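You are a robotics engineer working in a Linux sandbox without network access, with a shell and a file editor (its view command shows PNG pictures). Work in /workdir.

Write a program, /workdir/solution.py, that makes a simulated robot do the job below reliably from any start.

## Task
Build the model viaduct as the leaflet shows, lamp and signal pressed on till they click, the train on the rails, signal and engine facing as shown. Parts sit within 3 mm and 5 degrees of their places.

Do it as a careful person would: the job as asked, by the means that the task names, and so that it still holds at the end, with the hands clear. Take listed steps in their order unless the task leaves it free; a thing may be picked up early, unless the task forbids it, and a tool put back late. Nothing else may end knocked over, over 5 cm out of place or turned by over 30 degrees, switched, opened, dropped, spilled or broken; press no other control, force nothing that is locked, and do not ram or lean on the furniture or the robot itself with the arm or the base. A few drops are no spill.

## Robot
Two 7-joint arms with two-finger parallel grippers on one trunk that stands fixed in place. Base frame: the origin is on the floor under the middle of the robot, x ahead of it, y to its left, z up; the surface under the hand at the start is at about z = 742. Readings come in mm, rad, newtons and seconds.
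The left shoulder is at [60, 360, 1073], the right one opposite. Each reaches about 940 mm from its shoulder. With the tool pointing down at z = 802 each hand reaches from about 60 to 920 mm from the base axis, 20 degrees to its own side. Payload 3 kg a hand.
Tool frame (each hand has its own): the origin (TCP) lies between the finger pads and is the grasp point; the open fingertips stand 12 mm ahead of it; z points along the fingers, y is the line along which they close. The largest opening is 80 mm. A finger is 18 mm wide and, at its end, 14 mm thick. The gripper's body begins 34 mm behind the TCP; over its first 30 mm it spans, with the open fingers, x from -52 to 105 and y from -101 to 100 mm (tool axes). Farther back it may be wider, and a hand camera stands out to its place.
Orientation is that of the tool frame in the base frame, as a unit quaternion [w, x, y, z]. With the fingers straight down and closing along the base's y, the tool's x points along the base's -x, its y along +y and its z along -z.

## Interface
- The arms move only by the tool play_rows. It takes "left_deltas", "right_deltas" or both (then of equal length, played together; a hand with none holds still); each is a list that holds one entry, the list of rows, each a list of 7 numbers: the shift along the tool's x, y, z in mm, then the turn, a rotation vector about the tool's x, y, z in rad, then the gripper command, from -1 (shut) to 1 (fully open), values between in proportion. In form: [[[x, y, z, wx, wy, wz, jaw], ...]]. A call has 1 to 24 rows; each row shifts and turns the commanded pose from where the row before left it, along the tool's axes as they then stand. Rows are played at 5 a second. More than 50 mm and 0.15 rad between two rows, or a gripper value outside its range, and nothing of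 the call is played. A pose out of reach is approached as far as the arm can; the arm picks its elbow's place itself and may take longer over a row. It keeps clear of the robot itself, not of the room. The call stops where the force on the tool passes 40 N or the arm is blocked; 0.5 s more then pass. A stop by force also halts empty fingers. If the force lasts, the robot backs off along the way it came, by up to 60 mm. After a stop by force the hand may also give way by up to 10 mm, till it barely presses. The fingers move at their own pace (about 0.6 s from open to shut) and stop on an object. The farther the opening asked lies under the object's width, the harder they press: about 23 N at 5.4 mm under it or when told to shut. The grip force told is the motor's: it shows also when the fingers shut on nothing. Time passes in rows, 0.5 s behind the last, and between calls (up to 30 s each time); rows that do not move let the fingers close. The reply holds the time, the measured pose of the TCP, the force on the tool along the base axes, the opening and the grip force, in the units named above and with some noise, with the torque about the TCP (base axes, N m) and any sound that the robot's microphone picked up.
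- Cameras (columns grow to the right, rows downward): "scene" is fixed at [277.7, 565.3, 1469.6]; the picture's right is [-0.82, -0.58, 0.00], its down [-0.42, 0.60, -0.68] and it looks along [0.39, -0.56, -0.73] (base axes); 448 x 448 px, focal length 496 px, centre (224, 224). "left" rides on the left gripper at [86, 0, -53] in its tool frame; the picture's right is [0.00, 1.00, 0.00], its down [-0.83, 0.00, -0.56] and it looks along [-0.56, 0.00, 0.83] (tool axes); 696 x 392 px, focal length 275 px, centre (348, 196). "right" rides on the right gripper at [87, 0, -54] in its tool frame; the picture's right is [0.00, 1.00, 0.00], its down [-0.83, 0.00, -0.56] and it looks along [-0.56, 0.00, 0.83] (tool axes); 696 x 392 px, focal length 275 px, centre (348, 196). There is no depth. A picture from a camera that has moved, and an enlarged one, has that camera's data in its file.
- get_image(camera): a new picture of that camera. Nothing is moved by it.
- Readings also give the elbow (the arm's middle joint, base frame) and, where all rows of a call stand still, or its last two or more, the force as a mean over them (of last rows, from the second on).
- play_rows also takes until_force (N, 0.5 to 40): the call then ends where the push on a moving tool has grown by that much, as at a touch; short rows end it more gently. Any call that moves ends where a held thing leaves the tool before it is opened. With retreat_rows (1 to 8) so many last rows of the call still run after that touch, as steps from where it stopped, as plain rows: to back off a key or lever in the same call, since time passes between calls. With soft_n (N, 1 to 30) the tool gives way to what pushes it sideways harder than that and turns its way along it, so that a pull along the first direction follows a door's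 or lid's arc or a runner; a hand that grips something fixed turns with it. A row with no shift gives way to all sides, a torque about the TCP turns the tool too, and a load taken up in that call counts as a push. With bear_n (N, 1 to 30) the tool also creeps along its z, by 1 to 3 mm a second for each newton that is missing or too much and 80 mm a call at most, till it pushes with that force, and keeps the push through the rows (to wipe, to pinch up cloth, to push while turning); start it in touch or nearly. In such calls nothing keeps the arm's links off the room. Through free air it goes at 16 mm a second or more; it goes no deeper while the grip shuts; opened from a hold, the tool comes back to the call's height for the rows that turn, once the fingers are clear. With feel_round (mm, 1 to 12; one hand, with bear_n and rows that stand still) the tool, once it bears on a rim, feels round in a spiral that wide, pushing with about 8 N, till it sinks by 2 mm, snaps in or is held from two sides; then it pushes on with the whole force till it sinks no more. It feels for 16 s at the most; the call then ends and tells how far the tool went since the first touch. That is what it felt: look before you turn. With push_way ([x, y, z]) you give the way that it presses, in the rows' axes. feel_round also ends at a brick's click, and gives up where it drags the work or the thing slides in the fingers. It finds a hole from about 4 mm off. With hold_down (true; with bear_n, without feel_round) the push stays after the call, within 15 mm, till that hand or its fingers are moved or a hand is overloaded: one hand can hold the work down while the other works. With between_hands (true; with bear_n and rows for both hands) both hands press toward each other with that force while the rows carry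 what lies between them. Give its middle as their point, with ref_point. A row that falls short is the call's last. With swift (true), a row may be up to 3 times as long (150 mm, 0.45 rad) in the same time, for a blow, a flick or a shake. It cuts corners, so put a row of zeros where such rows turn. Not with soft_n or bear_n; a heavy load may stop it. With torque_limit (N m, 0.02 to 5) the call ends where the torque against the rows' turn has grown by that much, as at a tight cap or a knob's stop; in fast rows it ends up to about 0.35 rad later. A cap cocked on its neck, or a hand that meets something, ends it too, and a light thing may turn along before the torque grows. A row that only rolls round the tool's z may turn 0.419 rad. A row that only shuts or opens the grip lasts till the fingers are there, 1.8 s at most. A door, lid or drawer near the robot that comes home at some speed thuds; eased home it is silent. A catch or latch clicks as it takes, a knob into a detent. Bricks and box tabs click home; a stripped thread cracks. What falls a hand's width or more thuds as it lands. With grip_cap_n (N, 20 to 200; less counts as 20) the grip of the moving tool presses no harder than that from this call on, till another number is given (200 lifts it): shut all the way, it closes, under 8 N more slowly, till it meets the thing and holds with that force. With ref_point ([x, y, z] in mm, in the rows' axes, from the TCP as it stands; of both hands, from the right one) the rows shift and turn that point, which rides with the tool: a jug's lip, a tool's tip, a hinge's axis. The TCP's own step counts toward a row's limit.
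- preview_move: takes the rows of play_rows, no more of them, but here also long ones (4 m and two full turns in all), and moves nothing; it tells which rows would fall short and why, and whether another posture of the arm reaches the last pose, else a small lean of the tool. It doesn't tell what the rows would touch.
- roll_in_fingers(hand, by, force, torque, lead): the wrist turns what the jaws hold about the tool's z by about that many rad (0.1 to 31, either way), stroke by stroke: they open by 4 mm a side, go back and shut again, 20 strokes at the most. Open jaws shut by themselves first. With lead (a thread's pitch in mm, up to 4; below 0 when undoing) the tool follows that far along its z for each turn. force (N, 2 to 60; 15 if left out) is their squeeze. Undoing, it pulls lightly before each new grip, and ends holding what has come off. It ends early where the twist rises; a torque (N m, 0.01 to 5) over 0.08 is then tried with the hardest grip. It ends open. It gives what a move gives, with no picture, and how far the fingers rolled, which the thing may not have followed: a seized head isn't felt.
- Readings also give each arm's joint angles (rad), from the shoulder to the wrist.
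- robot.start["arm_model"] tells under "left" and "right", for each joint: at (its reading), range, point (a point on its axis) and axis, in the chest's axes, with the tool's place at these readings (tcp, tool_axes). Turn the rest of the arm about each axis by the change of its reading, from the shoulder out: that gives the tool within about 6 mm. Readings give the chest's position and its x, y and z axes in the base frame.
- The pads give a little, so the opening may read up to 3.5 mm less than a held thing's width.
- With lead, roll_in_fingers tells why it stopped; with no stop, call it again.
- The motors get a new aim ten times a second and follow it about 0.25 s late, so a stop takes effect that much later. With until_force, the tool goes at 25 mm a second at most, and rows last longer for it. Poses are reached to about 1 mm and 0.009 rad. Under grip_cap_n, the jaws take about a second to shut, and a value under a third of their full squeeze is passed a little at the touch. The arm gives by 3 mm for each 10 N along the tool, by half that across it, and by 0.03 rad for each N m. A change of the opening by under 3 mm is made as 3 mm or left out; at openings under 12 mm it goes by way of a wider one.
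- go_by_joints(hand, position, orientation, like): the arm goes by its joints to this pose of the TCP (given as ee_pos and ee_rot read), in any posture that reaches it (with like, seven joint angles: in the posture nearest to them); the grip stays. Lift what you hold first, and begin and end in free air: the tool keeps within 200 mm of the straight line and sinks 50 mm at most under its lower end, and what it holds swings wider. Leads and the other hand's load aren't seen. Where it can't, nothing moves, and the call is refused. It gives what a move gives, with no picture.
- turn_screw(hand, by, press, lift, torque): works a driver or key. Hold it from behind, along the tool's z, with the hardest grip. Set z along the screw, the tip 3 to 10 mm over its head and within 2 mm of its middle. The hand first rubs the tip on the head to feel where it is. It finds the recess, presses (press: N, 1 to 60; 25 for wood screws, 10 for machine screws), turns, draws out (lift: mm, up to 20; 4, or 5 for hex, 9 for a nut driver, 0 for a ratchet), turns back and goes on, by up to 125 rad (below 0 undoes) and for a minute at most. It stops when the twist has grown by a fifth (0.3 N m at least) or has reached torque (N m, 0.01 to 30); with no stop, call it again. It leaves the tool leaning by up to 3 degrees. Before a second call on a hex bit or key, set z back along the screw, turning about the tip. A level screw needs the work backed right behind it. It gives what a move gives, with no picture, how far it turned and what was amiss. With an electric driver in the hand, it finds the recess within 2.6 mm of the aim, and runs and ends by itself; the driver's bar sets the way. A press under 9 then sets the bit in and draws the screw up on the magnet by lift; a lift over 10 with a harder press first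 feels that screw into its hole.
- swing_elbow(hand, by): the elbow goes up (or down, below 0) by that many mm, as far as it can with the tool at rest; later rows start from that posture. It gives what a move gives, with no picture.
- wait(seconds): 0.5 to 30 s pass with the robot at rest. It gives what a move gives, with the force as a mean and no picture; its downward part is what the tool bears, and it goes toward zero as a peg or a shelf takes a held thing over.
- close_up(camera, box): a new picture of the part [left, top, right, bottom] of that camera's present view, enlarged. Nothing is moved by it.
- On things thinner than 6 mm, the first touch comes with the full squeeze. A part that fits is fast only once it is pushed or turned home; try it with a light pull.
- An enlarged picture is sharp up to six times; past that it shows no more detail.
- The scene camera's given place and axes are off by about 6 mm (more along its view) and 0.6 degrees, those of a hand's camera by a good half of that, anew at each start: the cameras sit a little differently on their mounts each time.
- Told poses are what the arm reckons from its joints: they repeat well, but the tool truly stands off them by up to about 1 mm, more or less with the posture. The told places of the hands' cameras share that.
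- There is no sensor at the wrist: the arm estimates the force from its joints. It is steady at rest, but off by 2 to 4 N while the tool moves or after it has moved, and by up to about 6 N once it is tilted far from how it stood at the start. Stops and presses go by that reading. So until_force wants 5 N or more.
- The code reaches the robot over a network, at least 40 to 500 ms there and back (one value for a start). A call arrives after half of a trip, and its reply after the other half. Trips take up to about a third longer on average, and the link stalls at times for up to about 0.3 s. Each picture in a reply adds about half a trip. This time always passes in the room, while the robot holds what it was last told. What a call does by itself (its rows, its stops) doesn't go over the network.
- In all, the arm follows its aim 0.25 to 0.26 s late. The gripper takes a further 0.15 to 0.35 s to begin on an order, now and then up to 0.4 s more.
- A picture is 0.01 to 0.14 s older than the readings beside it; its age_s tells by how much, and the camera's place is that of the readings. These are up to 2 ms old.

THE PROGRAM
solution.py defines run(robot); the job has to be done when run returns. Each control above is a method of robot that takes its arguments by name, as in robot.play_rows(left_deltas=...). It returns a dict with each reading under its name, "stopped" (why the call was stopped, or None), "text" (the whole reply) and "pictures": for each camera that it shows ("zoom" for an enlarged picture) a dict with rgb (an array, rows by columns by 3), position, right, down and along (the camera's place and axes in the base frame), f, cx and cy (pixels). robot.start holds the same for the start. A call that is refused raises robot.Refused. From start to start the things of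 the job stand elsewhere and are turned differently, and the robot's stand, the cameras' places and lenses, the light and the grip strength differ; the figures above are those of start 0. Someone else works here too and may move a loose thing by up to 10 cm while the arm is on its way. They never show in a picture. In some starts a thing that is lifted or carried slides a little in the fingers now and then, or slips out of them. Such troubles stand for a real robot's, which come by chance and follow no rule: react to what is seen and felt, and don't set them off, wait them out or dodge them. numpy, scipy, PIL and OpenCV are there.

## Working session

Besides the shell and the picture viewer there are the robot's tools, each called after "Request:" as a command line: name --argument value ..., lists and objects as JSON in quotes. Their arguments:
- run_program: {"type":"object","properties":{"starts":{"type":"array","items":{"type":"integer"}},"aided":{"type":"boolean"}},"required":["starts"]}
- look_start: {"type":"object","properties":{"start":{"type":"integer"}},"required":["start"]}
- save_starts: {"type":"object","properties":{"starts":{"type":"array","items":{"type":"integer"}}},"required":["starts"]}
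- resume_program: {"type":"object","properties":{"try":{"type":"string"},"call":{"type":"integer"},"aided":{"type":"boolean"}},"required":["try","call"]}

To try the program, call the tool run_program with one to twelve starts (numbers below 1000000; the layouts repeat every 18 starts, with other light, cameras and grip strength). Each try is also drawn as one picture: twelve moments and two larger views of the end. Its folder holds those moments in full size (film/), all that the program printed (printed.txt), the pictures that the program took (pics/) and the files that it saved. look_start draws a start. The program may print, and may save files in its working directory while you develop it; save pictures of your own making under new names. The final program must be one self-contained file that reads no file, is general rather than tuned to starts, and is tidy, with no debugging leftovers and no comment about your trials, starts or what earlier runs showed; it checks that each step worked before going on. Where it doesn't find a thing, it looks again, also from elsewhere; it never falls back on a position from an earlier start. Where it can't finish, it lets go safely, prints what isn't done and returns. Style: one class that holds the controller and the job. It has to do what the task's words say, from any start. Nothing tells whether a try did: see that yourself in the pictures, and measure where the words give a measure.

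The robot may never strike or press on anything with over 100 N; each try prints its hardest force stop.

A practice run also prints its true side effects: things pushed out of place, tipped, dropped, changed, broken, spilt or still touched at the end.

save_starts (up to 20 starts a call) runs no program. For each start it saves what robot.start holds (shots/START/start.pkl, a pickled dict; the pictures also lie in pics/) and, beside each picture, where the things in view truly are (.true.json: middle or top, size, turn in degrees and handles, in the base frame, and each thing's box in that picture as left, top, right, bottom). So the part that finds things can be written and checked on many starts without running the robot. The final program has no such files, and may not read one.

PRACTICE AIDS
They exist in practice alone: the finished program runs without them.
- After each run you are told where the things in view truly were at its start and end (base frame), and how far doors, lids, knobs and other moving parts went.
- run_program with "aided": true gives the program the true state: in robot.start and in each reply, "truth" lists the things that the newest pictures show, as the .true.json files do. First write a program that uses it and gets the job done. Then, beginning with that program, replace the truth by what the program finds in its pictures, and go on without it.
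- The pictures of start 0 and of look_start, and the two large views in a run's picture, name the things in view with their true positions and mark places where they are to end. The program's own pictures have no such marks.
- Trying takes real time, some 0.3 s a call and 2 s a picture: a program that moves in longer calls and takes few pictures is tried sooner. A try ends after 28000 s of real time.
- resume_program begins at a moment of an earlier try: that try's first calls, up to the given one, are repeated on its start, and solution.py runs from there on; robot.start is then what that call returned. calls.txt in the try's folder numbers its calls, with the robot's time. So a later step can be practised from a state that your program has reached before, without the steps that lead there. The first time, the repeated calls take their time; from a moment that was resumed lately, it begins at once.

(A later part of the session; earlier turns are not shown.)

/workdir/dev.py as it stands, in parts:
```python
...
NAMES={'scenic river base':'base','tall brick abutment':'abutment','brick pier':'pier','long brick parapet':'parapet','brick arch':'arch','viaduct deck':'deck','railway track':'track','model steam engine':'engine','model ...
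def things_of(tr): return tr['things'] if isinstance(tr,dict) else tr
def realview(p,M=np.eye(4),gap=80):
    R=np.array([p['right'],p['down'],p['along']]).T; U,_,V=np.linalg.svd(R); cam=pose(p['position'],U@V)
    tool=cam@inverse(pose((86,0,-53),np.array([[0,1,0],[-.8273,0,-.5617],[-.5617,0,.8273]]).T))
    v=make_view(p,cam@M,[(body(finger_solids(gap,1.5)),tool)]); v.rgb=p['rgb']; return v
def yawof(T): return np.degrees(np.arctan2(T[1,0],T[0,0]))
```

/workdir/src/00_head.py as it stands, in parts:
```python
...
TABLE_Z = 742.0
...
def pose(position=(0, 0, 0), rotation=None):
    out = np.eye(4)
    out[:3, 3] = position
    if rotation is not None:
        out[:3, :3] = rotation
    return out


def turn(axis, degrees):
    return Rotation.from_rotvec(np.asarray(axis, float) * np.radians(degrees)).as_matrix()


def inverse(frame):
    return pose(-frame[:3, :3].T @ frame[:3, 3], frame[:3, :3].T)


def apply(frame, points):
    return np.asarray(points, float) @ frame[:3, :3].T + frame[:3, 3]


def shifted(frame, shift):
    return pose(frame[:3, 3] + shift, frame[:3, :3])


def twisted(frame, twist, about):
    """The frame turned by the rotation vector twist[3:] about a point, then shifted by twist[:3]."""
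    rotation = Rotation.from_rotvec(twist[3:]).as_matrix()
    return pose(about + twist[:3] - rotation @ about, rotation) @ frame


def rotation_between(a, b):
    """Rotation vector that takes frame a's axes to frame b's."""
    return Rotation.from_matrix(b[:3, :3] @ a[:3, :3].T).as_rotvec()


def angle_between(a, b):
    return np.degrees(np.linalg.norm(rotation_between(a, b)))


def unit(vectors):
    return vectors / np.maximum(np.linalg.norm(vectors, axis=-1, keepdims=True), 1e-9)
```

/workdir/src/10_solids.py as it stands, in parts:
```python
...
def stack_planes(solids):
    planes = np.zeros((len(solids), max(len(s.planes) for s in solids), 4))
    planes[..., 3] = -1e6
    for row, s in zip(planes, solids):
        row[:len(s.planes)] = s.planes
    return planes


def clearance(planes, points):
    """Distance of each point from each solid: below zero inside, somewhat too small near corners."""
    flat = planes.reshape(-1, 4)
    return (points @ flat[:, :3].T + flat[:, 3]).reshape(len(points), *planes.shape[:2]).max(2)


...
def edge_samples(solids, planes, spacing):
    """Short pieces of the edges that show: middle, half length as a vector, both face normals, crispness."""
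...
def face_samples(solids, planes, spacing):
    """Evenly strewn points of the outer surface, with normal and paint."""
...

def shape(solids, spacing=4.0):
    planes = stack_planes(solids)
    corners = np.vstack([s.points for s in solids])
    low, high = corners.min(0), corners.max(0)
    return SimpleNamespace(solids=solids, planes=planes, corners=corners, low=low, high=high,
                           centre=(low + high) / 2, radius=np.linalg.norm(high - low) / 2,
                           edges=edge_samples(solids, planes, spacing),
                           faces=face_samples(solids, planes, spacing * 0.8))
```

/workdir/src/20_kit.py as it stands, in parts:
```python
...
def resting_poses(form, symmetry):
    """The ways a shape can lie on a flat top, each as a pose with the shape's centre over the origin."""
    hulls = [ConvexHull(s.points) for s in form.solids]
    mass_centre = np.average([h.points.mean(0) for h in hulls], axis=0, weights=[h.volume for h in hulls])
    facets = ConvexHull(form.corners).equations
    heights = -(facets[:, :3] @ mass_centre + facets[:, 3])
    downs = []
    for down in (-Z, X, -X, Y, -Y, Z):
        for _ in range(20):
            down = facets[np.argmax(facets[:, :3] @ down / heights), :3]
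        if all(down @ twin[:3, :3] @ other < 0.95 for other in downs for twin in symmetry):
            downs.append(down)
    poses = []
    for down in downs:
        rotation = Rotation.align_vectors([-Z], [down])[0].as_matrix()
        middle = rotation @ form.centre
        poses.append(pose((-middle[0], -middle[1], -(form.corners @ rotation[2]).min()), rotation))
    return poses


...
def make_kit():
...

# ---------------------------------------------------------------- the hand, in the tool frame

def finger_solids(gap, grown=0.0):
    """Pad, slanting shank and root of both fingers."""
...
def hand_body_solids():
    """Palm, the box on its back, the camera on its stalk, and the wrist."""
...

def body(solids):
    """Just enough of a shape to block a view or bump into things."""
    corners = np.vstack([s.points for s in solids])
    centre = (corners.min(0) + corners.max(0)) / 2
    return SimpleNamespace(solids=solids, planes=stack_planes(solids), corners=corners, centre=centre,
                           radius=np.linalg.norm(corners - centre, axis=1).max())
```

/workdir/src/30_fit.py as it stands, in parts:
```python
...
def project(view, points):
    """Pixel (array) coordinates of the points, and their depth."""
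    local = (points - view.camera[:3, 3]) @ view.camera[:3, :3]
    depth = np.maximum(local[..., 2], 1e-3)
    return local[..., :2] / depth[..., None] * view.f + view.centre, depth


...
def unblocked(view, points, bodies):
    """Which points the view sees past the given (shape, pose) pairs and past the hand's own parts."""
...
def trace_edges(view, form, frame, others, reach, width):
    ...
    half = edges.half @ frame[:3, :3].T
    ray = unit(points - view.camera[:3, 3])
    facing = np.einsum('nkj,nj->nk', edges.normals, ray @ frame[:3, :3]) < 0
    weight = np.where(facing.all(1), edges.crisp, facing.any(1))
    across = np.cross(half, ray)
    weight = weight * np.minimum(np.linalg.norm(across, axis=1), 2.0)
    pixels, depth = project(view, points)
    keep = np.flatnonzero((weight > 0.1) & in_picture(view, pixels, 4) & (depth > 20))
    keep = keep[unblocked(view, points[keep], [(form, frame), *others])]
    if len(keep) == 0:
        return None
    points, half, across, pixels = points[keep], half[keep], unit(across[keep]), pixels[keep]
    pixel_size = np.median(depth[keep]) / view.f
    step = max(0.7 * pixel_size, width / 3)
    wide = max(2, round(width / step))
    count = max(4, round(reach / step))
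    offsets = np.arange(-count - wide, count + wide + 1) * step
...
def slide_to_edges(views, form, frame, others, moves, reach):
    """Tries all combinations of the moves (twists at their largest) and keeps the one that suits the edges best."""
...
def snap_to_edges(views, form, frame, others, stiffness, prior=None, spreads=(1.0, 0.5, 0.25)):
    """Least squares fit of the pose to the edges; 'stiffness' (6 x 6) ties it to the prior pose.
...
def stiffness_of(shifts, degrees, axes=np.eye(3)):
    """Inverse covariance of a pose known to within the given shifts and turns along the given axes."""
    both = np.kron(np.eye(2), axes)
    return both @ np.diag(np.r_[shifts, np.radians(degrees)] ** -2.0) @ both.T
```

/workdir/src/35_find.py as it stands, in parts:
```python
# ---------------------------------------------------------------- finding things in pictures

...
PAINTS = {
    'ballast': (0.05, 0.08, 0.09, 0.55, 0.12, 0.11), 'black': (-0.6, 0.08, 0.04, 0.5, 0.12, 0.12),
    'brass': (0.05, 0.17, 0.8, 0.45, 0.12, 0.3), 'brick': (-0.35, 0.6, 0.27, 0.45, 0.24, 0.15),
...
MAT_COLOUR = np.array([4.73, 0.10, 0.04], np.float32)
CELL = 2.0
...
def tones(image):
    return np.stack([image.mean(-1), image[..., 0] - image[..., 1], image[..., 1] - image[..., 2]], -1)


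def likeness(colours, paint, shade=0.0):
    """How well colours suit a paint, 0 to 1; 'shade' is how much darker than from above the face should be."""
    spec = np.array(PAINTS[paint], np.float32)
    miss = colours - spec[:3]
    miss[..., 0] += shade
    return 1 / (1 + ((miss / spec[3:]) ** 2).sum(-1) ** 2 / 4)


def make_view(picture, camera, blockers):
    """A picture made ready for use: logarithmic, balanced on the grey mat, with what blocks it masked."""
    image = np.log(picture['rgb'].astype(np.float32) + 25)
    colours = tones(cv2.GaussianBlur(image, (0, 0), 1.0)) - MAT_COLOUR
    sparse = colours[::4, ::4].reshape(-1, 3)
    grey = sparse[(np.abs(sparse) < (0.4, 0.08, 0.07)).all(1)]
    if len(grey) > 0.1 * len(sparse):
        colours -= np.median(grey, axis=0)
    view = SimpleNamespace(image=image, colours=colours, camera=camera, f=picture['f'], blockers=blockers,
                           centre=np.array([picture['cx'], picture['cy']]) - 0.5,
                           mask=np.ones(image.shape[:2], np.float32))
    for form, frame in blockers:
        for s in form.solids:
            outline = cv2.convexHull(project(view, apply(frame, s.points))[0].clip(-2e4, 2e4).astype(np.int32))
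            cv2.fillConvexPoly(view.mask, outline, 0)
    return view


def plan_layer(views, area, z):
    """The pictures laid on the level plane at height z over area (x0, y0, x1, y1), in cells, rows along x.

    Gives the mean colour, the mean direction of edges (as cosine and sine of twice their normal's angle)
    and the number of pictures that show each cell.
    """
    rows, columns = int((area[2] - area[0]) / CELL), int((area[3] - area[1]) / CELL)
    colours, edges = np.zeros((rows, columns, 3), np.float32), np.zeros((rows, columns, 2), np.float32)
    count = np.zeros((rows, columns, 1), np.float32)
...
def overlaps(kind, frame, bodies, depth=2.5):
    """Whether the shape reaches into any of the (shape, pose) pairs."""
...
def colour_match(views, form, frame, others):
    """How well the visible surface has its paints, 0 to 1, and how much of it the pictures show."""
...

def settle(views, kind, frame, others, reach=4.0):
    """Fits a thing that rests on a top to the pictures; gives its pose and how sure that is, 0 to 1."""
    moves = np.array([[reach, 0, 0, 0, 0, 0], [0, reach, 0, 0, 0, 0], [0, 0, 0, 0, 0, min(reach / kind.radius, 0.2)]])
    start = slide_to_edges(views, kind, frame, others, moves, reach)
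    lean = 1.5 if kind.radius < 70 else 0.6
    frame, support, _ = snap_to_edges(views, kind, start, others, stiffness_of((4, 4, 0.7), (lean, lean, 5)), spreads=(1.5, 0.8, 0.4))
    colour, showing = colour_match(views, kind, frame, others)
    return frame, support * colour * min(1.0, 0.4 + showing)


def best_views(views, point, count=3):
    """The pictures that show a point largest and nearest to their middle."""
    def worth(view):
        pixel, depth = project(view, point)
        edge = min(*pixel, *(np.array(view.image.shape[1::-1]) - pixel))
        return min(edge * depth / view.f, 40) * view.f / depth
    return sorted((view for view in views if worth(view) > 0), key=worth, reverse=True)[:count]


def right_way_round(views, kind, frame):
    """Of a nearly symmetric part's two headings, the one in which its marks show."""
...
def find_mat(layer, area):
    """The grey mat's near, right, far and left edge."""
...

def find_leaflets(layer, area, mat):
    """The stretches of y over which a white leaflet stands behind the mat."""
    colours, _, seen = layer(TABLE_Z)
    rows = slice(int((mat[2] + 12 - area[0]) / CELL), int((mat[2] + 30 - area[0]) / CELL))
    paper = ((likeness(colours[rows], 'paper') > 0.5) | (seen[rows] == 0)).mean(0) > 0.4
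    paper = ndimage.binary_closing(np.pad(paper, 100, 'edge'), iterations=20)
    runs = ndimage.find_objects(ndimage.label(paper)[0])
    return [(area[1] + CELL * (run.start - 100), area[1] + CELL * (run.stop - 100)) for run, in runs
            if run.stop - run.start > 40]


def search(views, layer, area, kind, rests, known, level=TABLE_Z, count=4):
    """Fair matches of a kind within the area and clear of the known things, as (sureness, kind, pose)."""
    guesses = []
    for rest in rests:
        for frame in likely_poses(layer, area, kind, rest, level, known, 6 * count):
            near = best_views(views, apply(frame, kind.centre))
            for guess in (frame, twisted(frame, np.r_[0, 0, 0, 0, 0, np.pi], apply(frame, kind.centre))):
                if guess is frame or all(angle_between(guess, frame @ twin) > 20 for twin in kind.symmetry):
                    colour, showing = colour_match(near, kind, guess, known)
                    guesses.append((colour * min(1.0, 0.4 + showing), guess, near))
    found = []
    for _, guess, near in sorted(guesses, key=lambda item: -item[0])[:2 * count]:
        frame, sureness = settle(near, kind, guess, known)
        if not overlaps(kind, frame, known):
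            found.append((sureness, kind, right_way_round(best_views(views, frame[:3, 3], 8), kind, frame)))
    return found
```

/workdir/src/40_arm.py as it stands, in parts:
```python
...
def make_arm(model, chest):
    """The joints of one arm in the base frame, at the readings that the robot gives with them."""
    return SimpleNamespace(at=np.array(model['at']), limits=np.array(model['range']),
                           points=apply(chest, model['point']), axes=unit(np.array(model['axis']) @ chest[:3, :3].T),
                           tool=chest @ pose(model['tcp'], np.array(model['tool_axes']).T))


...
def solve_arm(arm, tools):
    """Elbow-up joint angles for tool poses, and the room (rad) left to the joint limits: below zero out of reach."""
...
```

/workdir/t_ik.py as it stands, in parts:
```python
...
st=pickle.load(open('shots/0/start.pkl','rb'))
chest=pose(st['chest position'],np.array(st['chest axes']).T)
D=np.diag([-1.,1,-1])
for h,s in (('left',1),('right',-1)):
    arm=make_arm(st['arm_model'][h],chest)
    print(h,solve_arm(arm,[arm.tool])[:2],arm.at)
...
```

```bash
cd /workdir; python - <<'E'
s=open('src/10_solids.py').read()
a=s.index("def shape(solids")
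s=s[:a]+'''def body(solids):
    """Just enough of a shape to block a view or bump into things."""
    corners = np.vstack([s.points for s in solids])
    low, high = corners.min(0), corners.max(0)
    return SimpleNamespace(solids=solids, planes=stack_planes(solids), corners=corners, low=low, high=high,
                           centre=(low + high) / 2, radius=np.linalg.norm(high - low) / 2)


def shape(solids, spacing):
    """A body with samples of its edges and faces, so that it can be fitted to pictures."""
    form = body(solids)
    form.edges = edge_samples(solids, form.planes, spacing)
    form.faces = face_samples(solids, form.planes, spacing * 0.8)
    form.skin = np.vstack([form.corners, form.edges.points, form.faces.points[::2]])
    form.members = [(form, pose())]
    return form


def assembly(members):
    """Several (shape, pose) pairs as one shape, good for fitting its edges."""
    def gathered(field, moved):
        return np.concatenate([moved(frame, getattr(form.edges, field)) for form, frame in members])

    def turned(frame, vectors):
        return vectors @ frame[:3, :3].T

    edges = SimpleNamespace(points=gathered('points', apply), half=gathered('half', turned),
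                            normals=gathered('normals', turned), crisp=gathered('crisp', lambda _, crisp: crisp))
    low, high = edges.points.min(0), edges.points.max(0)
    return SimpleNamespace(edges=edges, members=members, centre=(low + high) / 2, radius=np.linalg.norm(high - low) / 2)


def gap_between(form, frame, cloud, limit):
    """The least distance, up to the limit, from a shape to a cloud of points."""
    local = (cloud - frame[:3, 3]) @ frame[:3, :3]
    for axis in (2, 0, 1):
        local = local[(local[:, axis] > form.low[axis] - limit) & (local[:, axis] < form.high[axis] + limit)]
    return min(limit, clearance(form.planes, local).min()) if len(local) else limit


def height_over_table(form, frames):
    """The height of a shape's lowest corner, for one pose or an array of them."""
    return (frames[..., 2, :3] @ form.corners.T).min(-1) + frames[..., 2, 3] - TABLE_Z
'''
open('src/10_solids.py','w').write(s)

s=open('src/20_kit.py').read()
a=s.index("def body(solids)")
s=s[:a]+'''@cache
def fingers(gap, grown=0.0):
    return body(finger_solids(gap, grown))


HAND_BODY = body(hand_body_solids())
'''
s=s.replace('''# ---------------------------------------------------------------- the hand''','''# The leaflet's steps in their order: the part, its place on the base, and its turn about z there.
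STEPS = [('abutment', (-107, 0, 9.2), 180), ('abutment', (107, 0, 9.2), 0), ('pier', (-35, 0, 9.2), 0), ('pier', (35, 0, 9.2), 0),
         ('hut', (-70, -44, 9.2), 0), ('arch', (-70, 0, 63.2), 0), ('arch', (70, 0, 63.2), 0), ('arch', (0, 0, 63.2), 0),
         ('deck', (0, 0, 98.2), 0), ('track', (0, 0, 109.2), 0), ('parapet', (0, 21.5, 109.2), 0), ('parapet', (0, -21.5, 109.2), 0),
         ('lamp', (-103, 21.5, 113.2), 0), ('signal', (103, 21.5, 113.2), 0), ('wagon', (-36, 0, 118.2), 0), ('engine', (36, 0, 118.2), 0)]
POSTS = ('lamp', 'signal')


# ---------------------------------------------------------------- the hand''')
s=s.replace('''    downs = []
    for down in (-Z, X, -X, Y, -Y, Z):
        for _ in range(20):
            down = facets[np.argmax(facets[:, :3] @ down / heights), :3]
        if all(down @ twin[:3, :3] @ other < 0.95 for other in downs for twin in symmetry):
            downs.append(down)
''','''    downs = []
    for down in (-Z, X, -X, Y, -Y, Z):
        for _ in range(20):
            down = facets[np.argmax(facets[:, :3] @ down / heights), :3]
        sole = form.corners[form.corners @ down > (form.corners @ down).max() - 0.3]
        steady = np.ptp(sole, axis=0).max() > 0.25 * np.ptp(form.corners @ down)
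        if steady and all(down @ twin[:3, :3] @ other < 0.95 for other in downs for twin in symmetry):
            downs.append(down)
''')
open('src/20_kit.py','w').write(s)

s=open('src/30_fit.py').read()
s=s.replace("keep = keep[unblocked(view, points[keep], [(form, frame), *others])]","keep = keep[unblocked(view, points[keep], [*((member, frame @ place) for member, place in form.members), *others])]")
s+='''

def fit_in_hand(view, kind, frame, others, reach):
    """Fits a part that may have slid or swung between the pads; gives its pose and how sure that is."""
    axes = view.tool[:3, :3]
    swing = min(reach / kind.radius, 0.3) * axes[:, 1]
    lever = apply(frame, kind.centre) - view.tool[:3, 3]
    moves = np.array([np.r_[reach * axes[:, 0], 0, 0, 0], np.r_[reach * axes[:, 2], 0, 0, 0], np.r_[np.cross(swing, lever), swing]])
    start = slide_to_edges([view], kind, frame, others, moves, reach)
    spin = 20 if kind.name in POSTS else 1
    frame, support, _ = snap_to_edges([view], kind, start, others, stiffness_of((3, 1, 3), (1, 4, spin), axes))
    return frame, support * colour_match([view], kind, frame, others)[0]
'''
open('src/30_fit.py','w').write(s)

s=open('src/35_find.py').read()
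a=s.index("def make_view"); b=s.index("def plan_layer")
s=s[:a]+'''def told_camera(picture):
    axes = np.column_stack([picture['right'], picture['down'], picture['along']])
    return pose(picture['position'], Rotation.from_matrix(axes).as_matrix())


def make_view(picture, camera, tool, gap):
    """A hand's picture made ready for use: logarithmic, balanced on the grey mat, the fingers masked."""
    image = np.log(picture['rgb'].astype(np.float32) + 25)
    colours = tones(cv2.GaussianBlur(image, (0, 0), 1.0)) - MAT_COLOUR
    sparse = colours[::4, ::4].reshape(-1, 3)
    grey = sparse[(np.abs(sparse) < (0.4, 0.08, 0.07)).all(1)]
    if len(grey) > 0.1 * len(sparse):
        colours -= np.median(grey, axis=0)
    view = SimpleNamespace(image=image, colours=colours, camera=camera, tool=tool, f=picture['f'],
                           centre=np.array([picture['cx'], picture['cy']]) - 0.5,
                           blockers=[(fingers(round(gap), 1.0), tool)], mask=np.ones(image.shape[:2], np.float32))
    return masked(view, view.blockers)


def masked(view, bodies):
    """The view without the pixels that the (shape, pose) pairs cover."""
    mask = view.mask.copy()
    for form, frame in bodies:
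        for s in form.solids:
            outline = cv2.convexHull(project(view, apply(frame, s.points))[0].clip(-2e4, 2e4).astype(np.int32))
            cv2.fillConvexPoly(mask, outline, 0)
    return SimpleNamespace(**{**vars(view), 'mask': mask})


'''+s[b:]
a=s.index("def find_leaflets"); b=s.index("def search(views")
s=s[:a]+'''def find_leaflets(layer, area, mat):
    """Points all over the leaflets, which stand behind the mat and lean back, wherever there is or may be paper."""
    colours, _, seen = layer(TABLE_Z)
    rows = slice(int((mat[2] + 12 - area[0]) / CELL), int((mat[2] + 30 - area[0]) / CELL))
    paper = ((likeness(colours[rows], 'paper') > 0.5) | (seen[rows] == 0)).mean(0) > 0.4
    paper = ndimage.binary_opening(ndimage.binary_closing(np.pad(paper, 100, 'edge'), iterations=20), iterations=20)
    ys = area[1] + CELL * (np.flatnonzero(ndimage.binary_dilation(paper, iterations=5)) - 100)
    ys = ys[ys < mat[3] - 60][::4]
    return np.array([(mat[2] + 4 + 0.57 * height, y, TABLE_Z + height) for y in ys for height in range(0, 275, 10)]).reshape(-1, 3)


def find_strangers(views, known, mat):
    """Points over whatever stands on the neighbour's green mat, to the right of the grey one."""
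    area = (mat[0] + 8, mat[1] - 200, mat[2] - 8, mat[1] - 30)
    colours, _, seen = plan_layer([masked(view, known) for view in views], area, TABLE_Z)
    strange = ndimage.binary_opening((likeness(colours, 'baize') < 0.15) & (seen > 0), iterations=4)
    spots = area[:2] + 3 * CELL * np.argwhere(ndimage.binary_dilation(strange)[::3, ::3])
    return np.array([(x, y, TABLE_Z + height) for x, y in spots for height in (10, 25, 38)]).reshape(-1, 3)


'''+s[b:]
s=s.replace("""    'ballast': (0.05""","""    'baize': (-0.1, -0.4, 0.14, 0.45, 0.15, 0.1),
    'ballast': (0.05""")
s=s.replace('''def settle(views, kind, frame, others, reach=4.0):
    """Fits a thing that rests on a top to the pictures; gives its pose and how sure that is, 0 to 1."""
    moves = np.array([[reach, 0, 0, 0, 0, 0], [0, reach, 0, 0, 0, 0], [0, 0, 0, 0, 0, min(reach / kind.radius, 0.2)]])
    start = slide_to_edges(views, kind, frame, others, moves, reach)
    lean = 1.5 if kind.radius < 70 else 0.6
    frame, support, _ = snap_to_edges(views, kind, start, others, stiffness_of((4, 4, 0.7), (lean, lean, 5)), spreads=(1.5, 0.8, 0.4))
''','''def level_moves(form, reach):
    return np.array([[reach, 0, 0, 0, 0, 0], [0, reach, 0, 0, 0, 0], [0, 0, 0, 0, 0, min(reach / form.radius, 0.2)]])


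def settle(views, kind, frame, others, reach=4.0, loose=1.0):
    """Fits a thing that rests on a top to the pictures; gives its pose and how sure that is, 0 to 1.

    'loose' scales how far its height and lean may give.
    """
    start = slide_to_edges(views, kind, frame, others, level_moves(kind, reach), reach)
    lean = loose * (1.5 if kind.radius < 70 else 0.6)
    stiffness = stiffness_of((4, 4, 0.7 * loose), (lean, lean, 5))
    frame, support, _ = snap_to_edges(views, kind, start, others, stiffness, spreads=(1.5, 0.8, 0.4))
''')
s=s.replace('''def best_views(''','''def settle_lengthwise(views, kind, frame, others, loose=1.0):
    """As settle, but a long part, whose ends tell little, is tried at several places along its length."""
    frame, sureness = settle(views, kind, frame, others, loose=loose)
    shifts = (-24, -16, -8, 8, 16, 24) if kind.radius > 70 and sureness > 0.15 else ()
    tries = [settle(views, kind, frame @ pose(shift * X), others, loose=loose) for shift in shifts]
    return max([(frame, sureness), *tries], key=lambda item: item[1])


def best_views(''')
s+='''

def calibrate(views, kind, frame):
    """How a camera truly sits on its mount, from pictures of the base: the correction, the base's pose, the misfit."""
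    seen = []
    for view in views:
        guess = frame
        for reach in (14, 7, 3):
            moves = np.hstack([view.camera[:3, :3].T * reach, np.zeros((3, 3))])
            guess = slide_to_edges([view], kind, guess, [], moves, reach)
            guess = slide_to_edges([view], kind, guess, [], level_moves(kind, reach / 2), reach / 2)
        guess, support, _ = snap_to_edges([view], kind, guess, [], stiffness_of((5, 5, 5), (1, 1, 1)), spreads=(2, 1, 0.5, 0.25))
        if support > 0.5:
            seen.append((view.camera, inverse(view.camera) @ guess))
    if len(seen) < 3:
        return pose(), frame, np.inf

    def unpacked(unknowns):
        return twisted(pose(), unknowns[:6], np.zeros(3)), pose((*unknowns[6:8], TABLE_Z), turn(Z, unknowns[8]))

    def misfit(unknowns):
        mount, base = unpacked(unknowns)
        poses = [camera @ mount @ relative for camera, relative in seen]
        return np.concatenate([np.r_[p[:3, 3] - base[:3, 3], 300 * rotation_between(base, p)] for p in poses])

    result = least_squares(misfit, np.r_[np.zeros(6), frame[:2, 3], np.degrees(np.arctan2(frame[1, 0], frame[0, 0]))])
    return *unpacked(result.x), np.sqrt(np.mean(result.fun ** 2))
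'''
open('src/35_find.py','w').write(s)
E
cat > src/50_grasp.py <<'E'
# ---------------------------------------------------------------- grasps and ways

# Per kind, best first: the axis along which the jaws close, the middle of the gripped faces, the width there,
# how far the fingertips reach past that middle, and how far toward the camera a long part is taken off its middle.
GRIPS = {
    'abutment': [(X, (5.45, 0, 82), 13, 9, 0), (Y, (5.45, 0, 82), 35.9, 9, 0), (Y, (-1, 0, 54.5), 44, 8, 0),
                 (X, (-1, 0, 54.5), 30, 8, 0), (Y, (0, 0, 30), 35.8, 8, 0), (X, (0, 0, 30), 23.8, 8, 0)],
    'pier': [(Y, (0, 0, 54.5), 44, 9, 0), (X, (0, 0, 54.5), 28, 9, 0), (Y, (0, 0, 30), 35.8, 7, 0), (X, (0, 0, 30), 19.8, 9, 0)],
    'hut': [(X, (0, 0, 17), 30, 8, 0), (Y, (0, 0, 17), 20.5, 8, 0)],
    'arch': [(Y, (0, 0, 34), 36, 10, 0), (X, (0, 0, 27), 69, 8, 0), (Y, (0, 0, 27), 36, 9, 24), (Y, (0, 0, 27), 36, 9, -24)],
    'deck': [(Y, (0, 0, 10), 58.2, 7, 18), (Y, (0, 0, 10), 58.2, 7, 0), (Y, (0, 0, 10), 58.2, 7, 34)],
    'track': [(Y, (0, 0, 7), 24.2, 2.2, 30), (Y, (0, 0, 7), 24.2, 2.2, 45), (Y, (0, 0, 7), 24.2, 2.2, 15)],
    'parapet': [(Y, (0, 0, 15.5), 8.2, 3, 18), (Y, (0, 0, 15.5), 8.2, 3, 34), (Y, (0, 0, 15.5), 8.2, 3, 0)],
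    'wagon': [(Y, (0, 0, 19), 23.6, 6, 0), (X, (0, 0, 18), 43.6, 6, 0)],
    'engine': [(Y, (-3, 0, 20), 24.2, 7, 0), (X, (0, 0, 20), 53, 7, 0)],
}
POST_WIDTH = 4.6


def grasp_from(axis, approach, middle, width, depth, ahead, cost):
    """A grasp: the tool's pose in the part's frame, the width held, the opening to come and go with, and a cost."""
    rotation = np.column_stack([np.cross(axis, approach), axis, approach])
    cosine = max(abs(approach[2]), np.abs(approach).max() if width != POST_WIDTH else np.hypot(*approach[:2]))
    tips = middle + ahead * np.sign(rotation[0, 0]) * X + approach * (depth - 9 * np.sqrt(max(0, 1 - cosine ** 2))) / cosine
    return SimpleNamespace(frame=pose(tips - 12 * approach, rotation), width=width, opening=min(80, max(17, round(width + 9))),
                           cost=cost, presses=width != POST_WIDTH or cosine > 0.85 and approach[2] < -0.85)


def grasps_of(kind, frame):
    """All grasps in which the hand touches a part, which now has the given pose, with the pads alone."""
    grasps = []
    if kind.name in POSTS:
        for axis, angle in product((turn(Z, a) @ Y for a in range(0, 360, 45)), (0, -15, 15, -30, 30)):
            grasps.append(grasp_from(axis, turn(axis, angle) @ -Z, (0, 0, 27), POST_WIDTH, 10.2, 0, 0))
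        if frame[2, 2] < 0.7:
            level = unit(np.cross(Z, frame[2, :3]))
            for axis, angle, z in product((level, -level), [*range(-75, -44, 3), *range(45, 76, 3), 90, -90], (26, 30, 34)):
                grasps.append(grasp_from(axis, turn(axis, angle) @ -Z, (0, 0, z), POST_WIDTH, 3.6, 0, 0))
    for rank, (axis, middle, width, depth, ahead) in enumerate(GRIPS.get(kind.name, ())):
        for side, angle in product((1, -1), range(0, 360, 15)):
            grasps.append(grasp_from(side * axis, turn(axis, angle) @ -Z, middle, width, depth, ahead, 0.4 * rank))
    return [grasp for grasp in grasps if gap_between(HAND_BODY, grasp.frame, kind.skin, 4) > 3
            and gap_between(fingers(grasp.width + 2), grasp.frame, kind.skin, 1) > 0.05]


def hand_gaps(tool, opening, cloud):
    """How near the fingers and the hand's body come to the cloud on their way straight down to a pose."""
    return (min(gap_between(fingers(opening), shifted(tool, rise * Z), cloud, 5) for rise in (0, 12, 28)),
            min(gap_between(HAND_BODY, shifted(tool, rise * Z), cloud, 15) for rise in (0, 30)))


def grasp_costs(arms, kind, frame, grasps, cloud):
    """The cost, per hand and grasp, of taking or leaving a part at a pose; infinite where that can't be done."""
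    tools = frame @ np.array([grasp.frame for grasp in grasps])
    lean = np.degrees(np.arccos((-tools[:, 2, 2]).clip(-1, 1)))
    headroom = height_over_table(HAND_BODY, tools) + min(0, height_over_table(kind, frame) * -1)
    fair = np.flatnonzero((lean < 68) & (np.abs(tools[:, 2, 1]) < 0.2) & (headroom > 3.5))
    costs = np.full((len(arms), len(grasps)), np.inf)
    if len(fair) == 0:
        return costs
    raised = tools[fair] + 50 * np.outer([0, 0, 1, 0], [0, 0, 0, 1])
    for row, arm in zip(costs, arms):
        _, room, joints = solve_arm(arm, np.concatenate([tools[fair], raised]))
        room = np.where(joints[:, 5, 0] > 270, room, -1).reshape(2, -1).min(0)
        row[fair] = np.where(room > 0.06, 3 * (1 - room / 0.35).clip(0) ** 2, np.inf)
    cloud = np.vstack([cloud[np.linalg.norm(cloud - frame[:3, 3], axis=1) < 330 + kind.radius], apply(frame, kind.skin)])
    for i in np.flatnonzero(np.isfinite(costs).any(0)):
        tips, hand = hand_gaps(tools[i], grasps[i].opening, cloud)
        low = height_over_table(fingers(grasps[i].opening), tools[i]) - min(0, height_over_table(kind, frame))
        hand = min(hand, headroom[i])
        crowded = 4 * (1 - tips / 5) ** 2 + 4 * (1 - hand / 15) ** 2 if tips > 0.3 and hand > 3 and low > 0.3 else np.inf
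        costs[:, i] += crowded + (lean[i] / 25) ** 2
    return costs


def line(start, end, step=40.0, spin=0):
    """Poses, a row apart, from one pose to another, with so many more full rolls of the tool on the way."""
    rotation = rotation_between(start, end)
    roll = 2 * np.pi * spin
    angle = np.linalg.norm(rotation + roll * unit(start[:3, 2] + end[:3, 2])) + 2 * abs(spin) * np.linalg.norm(np.cross(rotation, start[:3, 2]))
    count = int(max(np.linalg.norm(end[:3, 3] - start[:3, 3]) / step, angle / 0.135)) + 1
    shares = np.cumsum([0.4, *[1] * count, 0.4] if count > 1 else [1])
    return [pose(start[:3, 3] + share * (end[:3, 3] - start[:3, 3]),
                 Rotation.from_rotvec(share * rotation).as_matrix() @ start[:3, :3] @ turn(Z, share * 360 * spin))
            for share in shares / shares[-1]]


def followable(arm, poses):
    """Whether the arm can go through the poses without meeting a joint's limit."""
    angles, room, _ = solve_arm(arm, poses)
    return room.min() > 0.02 and np.abs(np.diff(angles[:, 6])).max(initial=0) < 1


def find_way(arm, start, end, carried, cloud):
    """Poses that lead up, across and down, as low as the (shape, pose in the tool) pairs keep clear of the cloud."""
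    def raised(frame, z):
        return shifted(frame, max(0, z - frame[2, 3]) * Z)

    def clear(tool, margin):
        return all(height_over_table(form, tool @ place) > margin and gap_between(form, tool @ place, cloud, margin) >= margin
                   for form, place in carried)

    for margin, z in product((18, 6), range(int(min(start[2, 3], end[2, 3])), 1130, 20)):
        first, last = raised(start, z), raised(end, z)
        for spin in (0, 1, -1) if clear(first, margin) and clear(last, margin) else ():
            across = line(first, last, 20, spin)
            if followable(arm, [start, first, *across, end]):
                if all(clear(tool, margin) for tool in across):
                    legs = [(start, first, 0), (first, last, spin), (last, end, 0)]
                    return [tool for a, b, rolls in legs if not np.allclose(a, b) for tool in line(a, b, 45, rolls)]
                break
    return None


def looking_at(point, heading, slant, distance, mount):
    """The tool pose whose camera looks at a point along a heading, 'slant' degrees off straight down."""
    axes = turn(Z, heading) @ turn(Y, -slant) @ np.column_stack([Y, X, -Z])
    return pose(point - distance * axes[:, 2], axes) @ inverse(mount)
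E
cat > src/60_job.py <<'E'
# ---------------------------------------------------------------- the controller and the job

HANDS = ('left', 'right')
SIDE = {'left': 1, 'right': -1}
BENCH = (340, -620, 1040, 620)
SURE = 0.3
REGRASP_COST = 9.0


class ViaductBuilder:
    """Finds the kit's parts and builds them in. A step that goes amiss raises RuntimeError and is tried anew."""

    def __init__(self, robot):
        self.robot = robot
        self.reading = start = robot.start
        self.kit = make_kit()
        chest = pose(start['chest position'], np.array(start['chest axes']).T)
        self.arms = {hand: make_arm(start['arm_model'][hand], chest) for hand in HANDS}
        self.aim = {hand: self.tool(hand) for hand in HANDS}
        self.opening = dict.fromkeys(HANDS, 80.0)
        self.mount = {hand: inverse(self.tool(hand)) @ told_camera(start['pictures'][hand]) for hand in HANDS}
        self.mount_error = {hand: pose() for hand in HANDS}
        self.parked = dict.fromkeys(HANDS, False)
        self.load = {}
        self.mat = None
        self.fixtures = np.zeros((0, 3))
        self.base = SimpleNamespace(kind=self.kit['base'], frame=None, slot=None)
        self.parts = [SimpleNamespace(kind=self.kit[name], frame=None, slot=None) for name, _, _ in STEPS]
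        self.slots = [SimpleNamespace(kind=self.kit[name], place=pose(at, turn(Z, heading)), part=None, tries=0)
                      for name, at, heading in STEPS]

    # ------------------------------------------------------------ what stands where

    def things(self, but=()):
        """The base and the parts that stand somewhere known, as (shape, pose) pairs."""
        held = [load.part for load in self.load.values()]
        return [(thing.kind, thing.frame) for thing in (self.base, *self.parts)
                if thing.frame is not None and not any(thing is other for other in (*but, *held))]

    def cloud(self, but=()):
        return np.vstack([self.fixtures, *(apply(frame, kind.skin) for kind, frame in self.things(but))])

    def built(self):
        return [slot for slot in self.slots if slot.part]

    def move_model(self, frame):
        self.base.frame = frame
        for slot in self.built():
            slot.part.frame = frame @ slot.place

    # ------------------------------------------------------------ moving

    def tool(self, hand):
        w, x, y, z = self.reading[hand + '_ee_rot']
        return pose(self.reading[hand + '_ee_pos'], Rotation.from_quat([x, y, z, w]).as_matrix())

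    def gap(self, hand):
        return self.reading[hand + '_finger_gap']

    def play(self, hand, poses, **options):
        """Moves the tool through the poses, a row each; gives the reason if it was stopped on the way."""
        self.parked[hand] = False
        for first in range(0, len(poses), 24):
            rows = []
            for target in poses[first:first + 24]:
                step = inverse(self.aim[hand]) @ target
                rows.append([*step[:3, 3].tolist(), *rotation_between(pose(), step).tolist(), self.opening[hand] / 40 - 1])
                self.aim[hand] = target
            self.reading = self.robot.play_rows(**{hand + '_deltas': [rows]}, **options)
            note_play(self, hand, rows, options) #D
            stopped = self.reading['stopped']
            tool = self.tool(hand)
            if np.linalg.norm(tool[:3, 3] - self.aim[hand][:3, 3]) > 6 or angle_between(tool, self.aim[hand]) > 3:
                stopped = stopped or 'the arm fell short'
            if stopped:
                self.aim[hand] = tool
            self.check_load(hand)
            if stopped:
                return stopped
        return None

    def check_load(self, hand):
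        load = self.load.get(hand)
        if load and self.gap(hand) < max(1.0, load.width - 12):
            del self.load[hand]
            load.part.frame = self.tool(hand) @ load.offset
            self.lose(load.part)
            raise RuntimeError(f'the {load.part.kind.name} slipped out of the fingers')

    def move(self, hand, target, step=40.0):
        """Goes straight to a pose."""
        stopped = self.play(hand, line(self.aim[hand], target, step))
        if stopped:
            raise RuntimeError(stopped)

    def feel_toward(self, hand, target, force, step):
        """Goes straight toward a pose till the push grows by the force; tells how many mm it ended above it."""
        self.play(hand, line(self.aim[hand], target, step), until_force=force)
        return self.tool(hand)[2, 3] - target[2, 3]

    def set_jaws(self, hand, opening):
        self.opening[hand] = opening
        self.play(hand, [self.aim[hand]])

    def way_to(self, hand, target):
        carried = [(HAND_BODY, pose()), (fingers(round(max(self.gap(hand), self.opening[hand]))), pose())]
        if hand in self.load:
            carried.append((self.load[hand].part.kind, self.load[hand].offset))
        arm, cloud = self.arms[hand], self.cloud()
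        way = find_way(arm, self.aim[hand], target, carried, cloud)
        if way is None and solve_arm(arm, [target])[1][0] > 0:
            midway = pose((520, 200 * SIDE[hand], 960), turn(Y, 180))
            legs = [find_way(arm, a, b, carried, cloud) for a, b in ((self.aim[hand], midway), (midway, target))]
            way = None if None in legs else legs[0] + legs[1]
        return way

    def go(self, hand, target):
        """Goes to a pose over whatever is in the way, with the other hand out of the way."""
        self.park(HANDS[1 - HANDS.index(hand)])
        self.travel(hand, target)

    def travel(self, hand, target):
        way = self.way_to(hand, target)
        if way is None:
            raise RuntimeError('there is no clear way for the hand')
        stopped = self.play(hand, way)
        if stopped:
            raise RuntimeError(stopped)

    def park(self, hand):
        if not self.parked[hand]:
            self.travel(hand, pose((380, 480 * SIDE[hand], 1060), turn(Y, 180)))
            self.parked[hand] = True

    # ------------------------------------------------------------ looking

    def look(self, hand, points=None, zoom=1.0):
        """A picture from a hand's camera: its middle enlarged by the zoom, or enlarged to just show the points."""
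        full = self.robot.start['pictures'][hand]
        size = np.array(full['rgb'].shape[1::-1], float)
        middle = size / 2
        if points is not None:
            camera = self.tool(hand) @ self.mount[hand] @ self.mount_error[hand]
            pixels = project(SimpleNamespace(camera=camera, f=full['f'], centre=middle), points)[0].clip(0, size)
            zoom = np.clip(min(size / (np.ptp(pixels, axis=0) + 50)), 1, 3.5)
            middle = ((pixels.min(0) + pixels.max(0)) / 2).clip(size / 2 / zoom, size - size / 2 / zoom)
        if zoom > 1.1:
            frame = np.r_[middle - size / 2 / zoom, middle + size / 2 / zoom].clip(0, np.r_[size, size])
            picture = self.robot.close_up(camera=hand, box=frame.tolist())['pictures']['zoom']
        else:
            picture = self.robot.get_image(camera=hand)['pictures'][hand]
        camera = told_camera(picture)
        held = self.load.get(hand)
        gap = held.width if held else self.gap(hand)
        view = make_view(picture, camera @ self.mount_error[hand], camera @ inverse(self.mount[hand]), gap)
        note_view(self, hand, view, picture, gap) #D
        return view

    def views_from(self, hand, spots, zoom):
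        """Pictures from those of the spots (point, heading, slant, distance) that the hand can get to."""
        views = []
        for point, heading, slant, distance in spots:
            target = looking_at(point, heading, slant, distance, self.mount[hand])
            self.park(HANDS[1 - HANDS.index(hand)])
            if self.way_to(hand, target) is not None:
                self.travel(hand, target)
                views.append(self.look(hand, zoom=zoom))
        return views

    def find_bench(self):
        """Finds the mat and, roughly, the base."""
        for hand, x, y in (('left', 680, 0), ('right', 720, 0), ('left', 620, 120), ('right', 620, -120)):
            views = self.views_from(hand, [((x, y, TABLE_Z), 0, 18, 440)], 1)
            layer = cache(partial(plan_layer, views, BENCH))
            found = search(views, layer, BENCH, self.base.kind, self.base.kind.rests[:1], [], count=2)
            self.mat = find_mat(layer, BENCH)
            sureness, _, frame = max(found, key=lambda item: item[0], default=(0, None, None))
            note('bench', sureness, self.mat, frame) #D
            if sureness > 0.2 and self.mat is not None:
                self.base.frame = frame
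                self.fixtures = find_leaflets(layer, BENCH, self.mat)
                return
        raise RuntimeError('the base is nowhere to be seen')

    def calibrate_camera(self, hand):
        """Learns how the hand's camera sits on its mount from four looks at the base; gives those pictures."""
        side = SIDE[hand]
        for swing in (0, 20, -20):
            spots = [(self.base.frame[:3, 3], side * heading + swing, slant, distance)
                     for heading, slant, distance in ((0, 34, 330), (-70, 34, 300), (-20, 15, 280), (50, 45, 290))]
            views = self.views_from(hand, spots, 1.6)
            error, frame, misfit = calibrate(views, self.base.kind, self.base.frame)
            note('calibrate', hand, len(views), error[:3, 3], misfit, frame) #D
            if misfit < 1:
                self.mount_error[hand] = error
                for view in views:
                    view.camera = view.camera @ error
                self.base.frame = right_way_round(views, self.base.kind, frame)
                return views
            self.find_bench()
        raise RuntimeError('the base cannot be measured')

    def sweep(self, hand, swing=0):
        """Pictures of the hand's half of the mat: the near row from the robot's side, the far row from above."""
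        near, right, far, left = self.mat
        ys = (right + left) / 2 + SIDE[hand] * np.array([0.04, 0.25, 0.46]) * (left - right)
        spots = [((near + 55, y, TABLE_Z), swing, 14, 400) for y in ys]
        spots += [((far - 45, y, TABLE_Z), swing, 14 + max(0, far - 800) / 7, 420) for y in ys[::-1]]
        return self.views_from(hand, spots, 1.7)

    def survey(self):
        self.find_bench()
        slanted, above = [], []
        for hand in HANDS:
            slanted += self.calibrate_camera(hand)
            above += self.sweep(hand)
        layer = cache(partial(plan_layer, above, BENCH))
        self.mat = find_mat(layer, BENCH)
        leaflets = find_leaflets(layer, BENCH, self.mat)
        self.fixtures = leaflets
        self.find_lost(above + slanted, layer, BENCH, usual=True)
        self.find_lost(above + slanted, layer, BENCH)
        self.fixtures = np.vstack([leaflets, find_strangers(above, self.things(), self.mat)])
        note_world(self) #D

    def lose(self, part):
        """Notes that a part is not where it was thought to be."""
        part.last_seen = part.frame[:3, 3]
        part.frame = None
        if part.slot:
            part.slot.part = part.slot = None

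    def find_lost(self, views, layer, area, usual=False):
        """Searches the pictures for the parts whose place is unknown, lying in their usual way or in any."""
        for large in (True, False):
            lost = [part for part in self.parts if part.frame is None and (part.kind.name in ('deck', 'arch', 'track')) == large]
            found = []
            for name in {part.kind.name for part in lost}:
                kind = self.kit[name]
                rests = [rest for rest in kind.rests if not usual or (rest[2, 2] > 0.9) != (name in POSTS)]
                found += search(views, layer, area, kind, rests, self.things(), count=2 + sum(part.kind is kind for part in lost))
            for sureness, kind, frame in sorted(found, key=lambda item: -item[0]):
                part = next((part for part in lost if part.kind is kind and part.frame is None), None)
                if part and sureness > SURE and not overlaps(kind, frame, self.things()):
                    part.frame = settle_lengthwise(best_views(views, frame[:3, 3], 4), kind, frame, self.things())[0]
                    note('found', kind.name, sureness, part.frame) #D

    def measure_loose(self, hand, part):
        """Takes a close look at a part that lies about; tells by how many mm it was elsewhere than thought."""
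        kind, others = part.kind, self.things([part])
        view = self.look(hand, apply(part.frame, kind.corners))
        frame, sureness = settle_lengthwise([view], kind, part.frame, others, loose=3)
        note_fit('loose', view, kind, frame, sureness, part.frame) #D
        if sureness < SURE:
            self.lose(part)
            raise RuntimeError(f'the {kind.name} is not where it was')
        moved = np.abs(apply(frame, kind.corners) - apply(part.frame, kind.corners)).max()
        part.frame = frame
        return moved

    def measure_load(self, hand, view):
        """Updates how the held part sits in the fingers."""
        load = self.load[hand]
        kind, thought = load.part.kind, view.tool @ load.offset
        frame, sureness = max((fit_in_hand(view, kind, thought, [], reach) for reach in (2.5, 7)), key=lambda item: item[1])
        note_fit('load', view, kind, frame, sureness, thought) #D
        if sureness < SURE:
            raise RuntimeError(f'the {kind.name} has shifted in the fingers')
        load.offset = inverse(view.tool) @ frame

    def measure_model(self, views, slot, but=()):
        """Updates the model's pose; gives the slot's pose as told by the parts next to it."""
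        members = [(self.base.kind, pose())] + [(other.kind, other.place) for other in self.built() if other is not slot]
        others = self.things([self.base, *(other.part for other in self.built()), *but])
        whole = assembly(members)
        frame = slide_to_edges(views, whole, self.base.frame, others, level_moves(whole, 4), 4)
        frame, support, _ = snap_to_edges(views, whole, frame, others, stiffness_of((3, 3, 1.5), (0.3, 0.3, 2)), spreads=(1.2, 0.6))
        if support < 0.45:
            note_fit('model', views[-1], whole, frame, support, self.base.frame) #D
            raise RuntimeError('the model is not where it was')
        self.move_model(frame)
        near = [place[2, 3] + form.high[2] > slot.place[2, 3] - 25 for form, place in members]
        others += [(form, frame @ place) for (form, place), close in zip(members, near) if not close]
        supports = assembly([member for member, close in zip(members, near) if close])
        site, support, _ = snap_to_edges(views, supports, frame, others, stiffness_of((0.7, 0.7, 0.5), (0.3, 0.3, 0.5)), spreads=(0.6, 0.3, 0.2))
        note_fit('site', views[-1], supports, site, support, frame) #D
        return site @ slot.place

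    # ------------------------------------------------------------ planning

    def free_spots(self, part):
        """Level spots, on the mat or before it, with much room about them."""
        near, right, far, left = self.mat
        cloud = self.cloud([part])[::5]
        spots = [np.array([x, y, TABLE_Z - 2 * (x < near)]) for x in np.arange(near - 90, far - 40, 30) for y in np.arange(-240, 241, 30)
                 if abs(x - near) > min(45, part.kind.radius + 10) and right + 80 < y < left - 80 and 400 < x < 720]

        def worth(spot):
            room = (np.linalg.norm(cloud[:, :2] - spot[:2], axis=1) - 0.6 * (cloud[:, 2] - TABLE_Z).clip(0, 100)).min()
            return min(room, 70 + part.kind.radius) - 0.12 * np.linalg.norm(spot[:2] - (520, 0))
        return sorted(spots, key=worth, reverse=True)

    def plan(self, part, slot, detour):
        """The best next move of a part toward its slot: a grasp, a hand and where to leave the part; None if there is none."""
        kind, arms, cloud = part.kind, list(self.arms.values()), self.cloud([part])
        grasps = grasps_of(kind, part.frame)
        own = np.array([grasp.cost for grasp in grasps])
        take = grasp_costs(arms, kind, part.frame, grasps, cloud) + own
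        twins = kind.symmetry if kind.name != 'lamp' else [pose()]
        ends = [self.base.frame @ slot.place @ twin for twin in twins]
        unfit = [0 if grasp.presses else np.inf for grasp in grasps]
        leave = np.array([1.5 * grasp_costs(arms, kind, end, grasps, cloud) + unfit for end in ends])
        if detour:
            spot = self.free_spots(part)[0]
            as_it_lies = shifted(part.frame, -np.r_[apply(part.frame, kind.centre)[:2], TABLE_Z + height_over_table(kind, part.frame)])
            rests = [rest @ twin for rest in kind.rests for twin in twins if rest[2, 2] > 0.9 or kind.name not in POSTS]
            rests += [as_it_lies] * (kind.name in POSTS)
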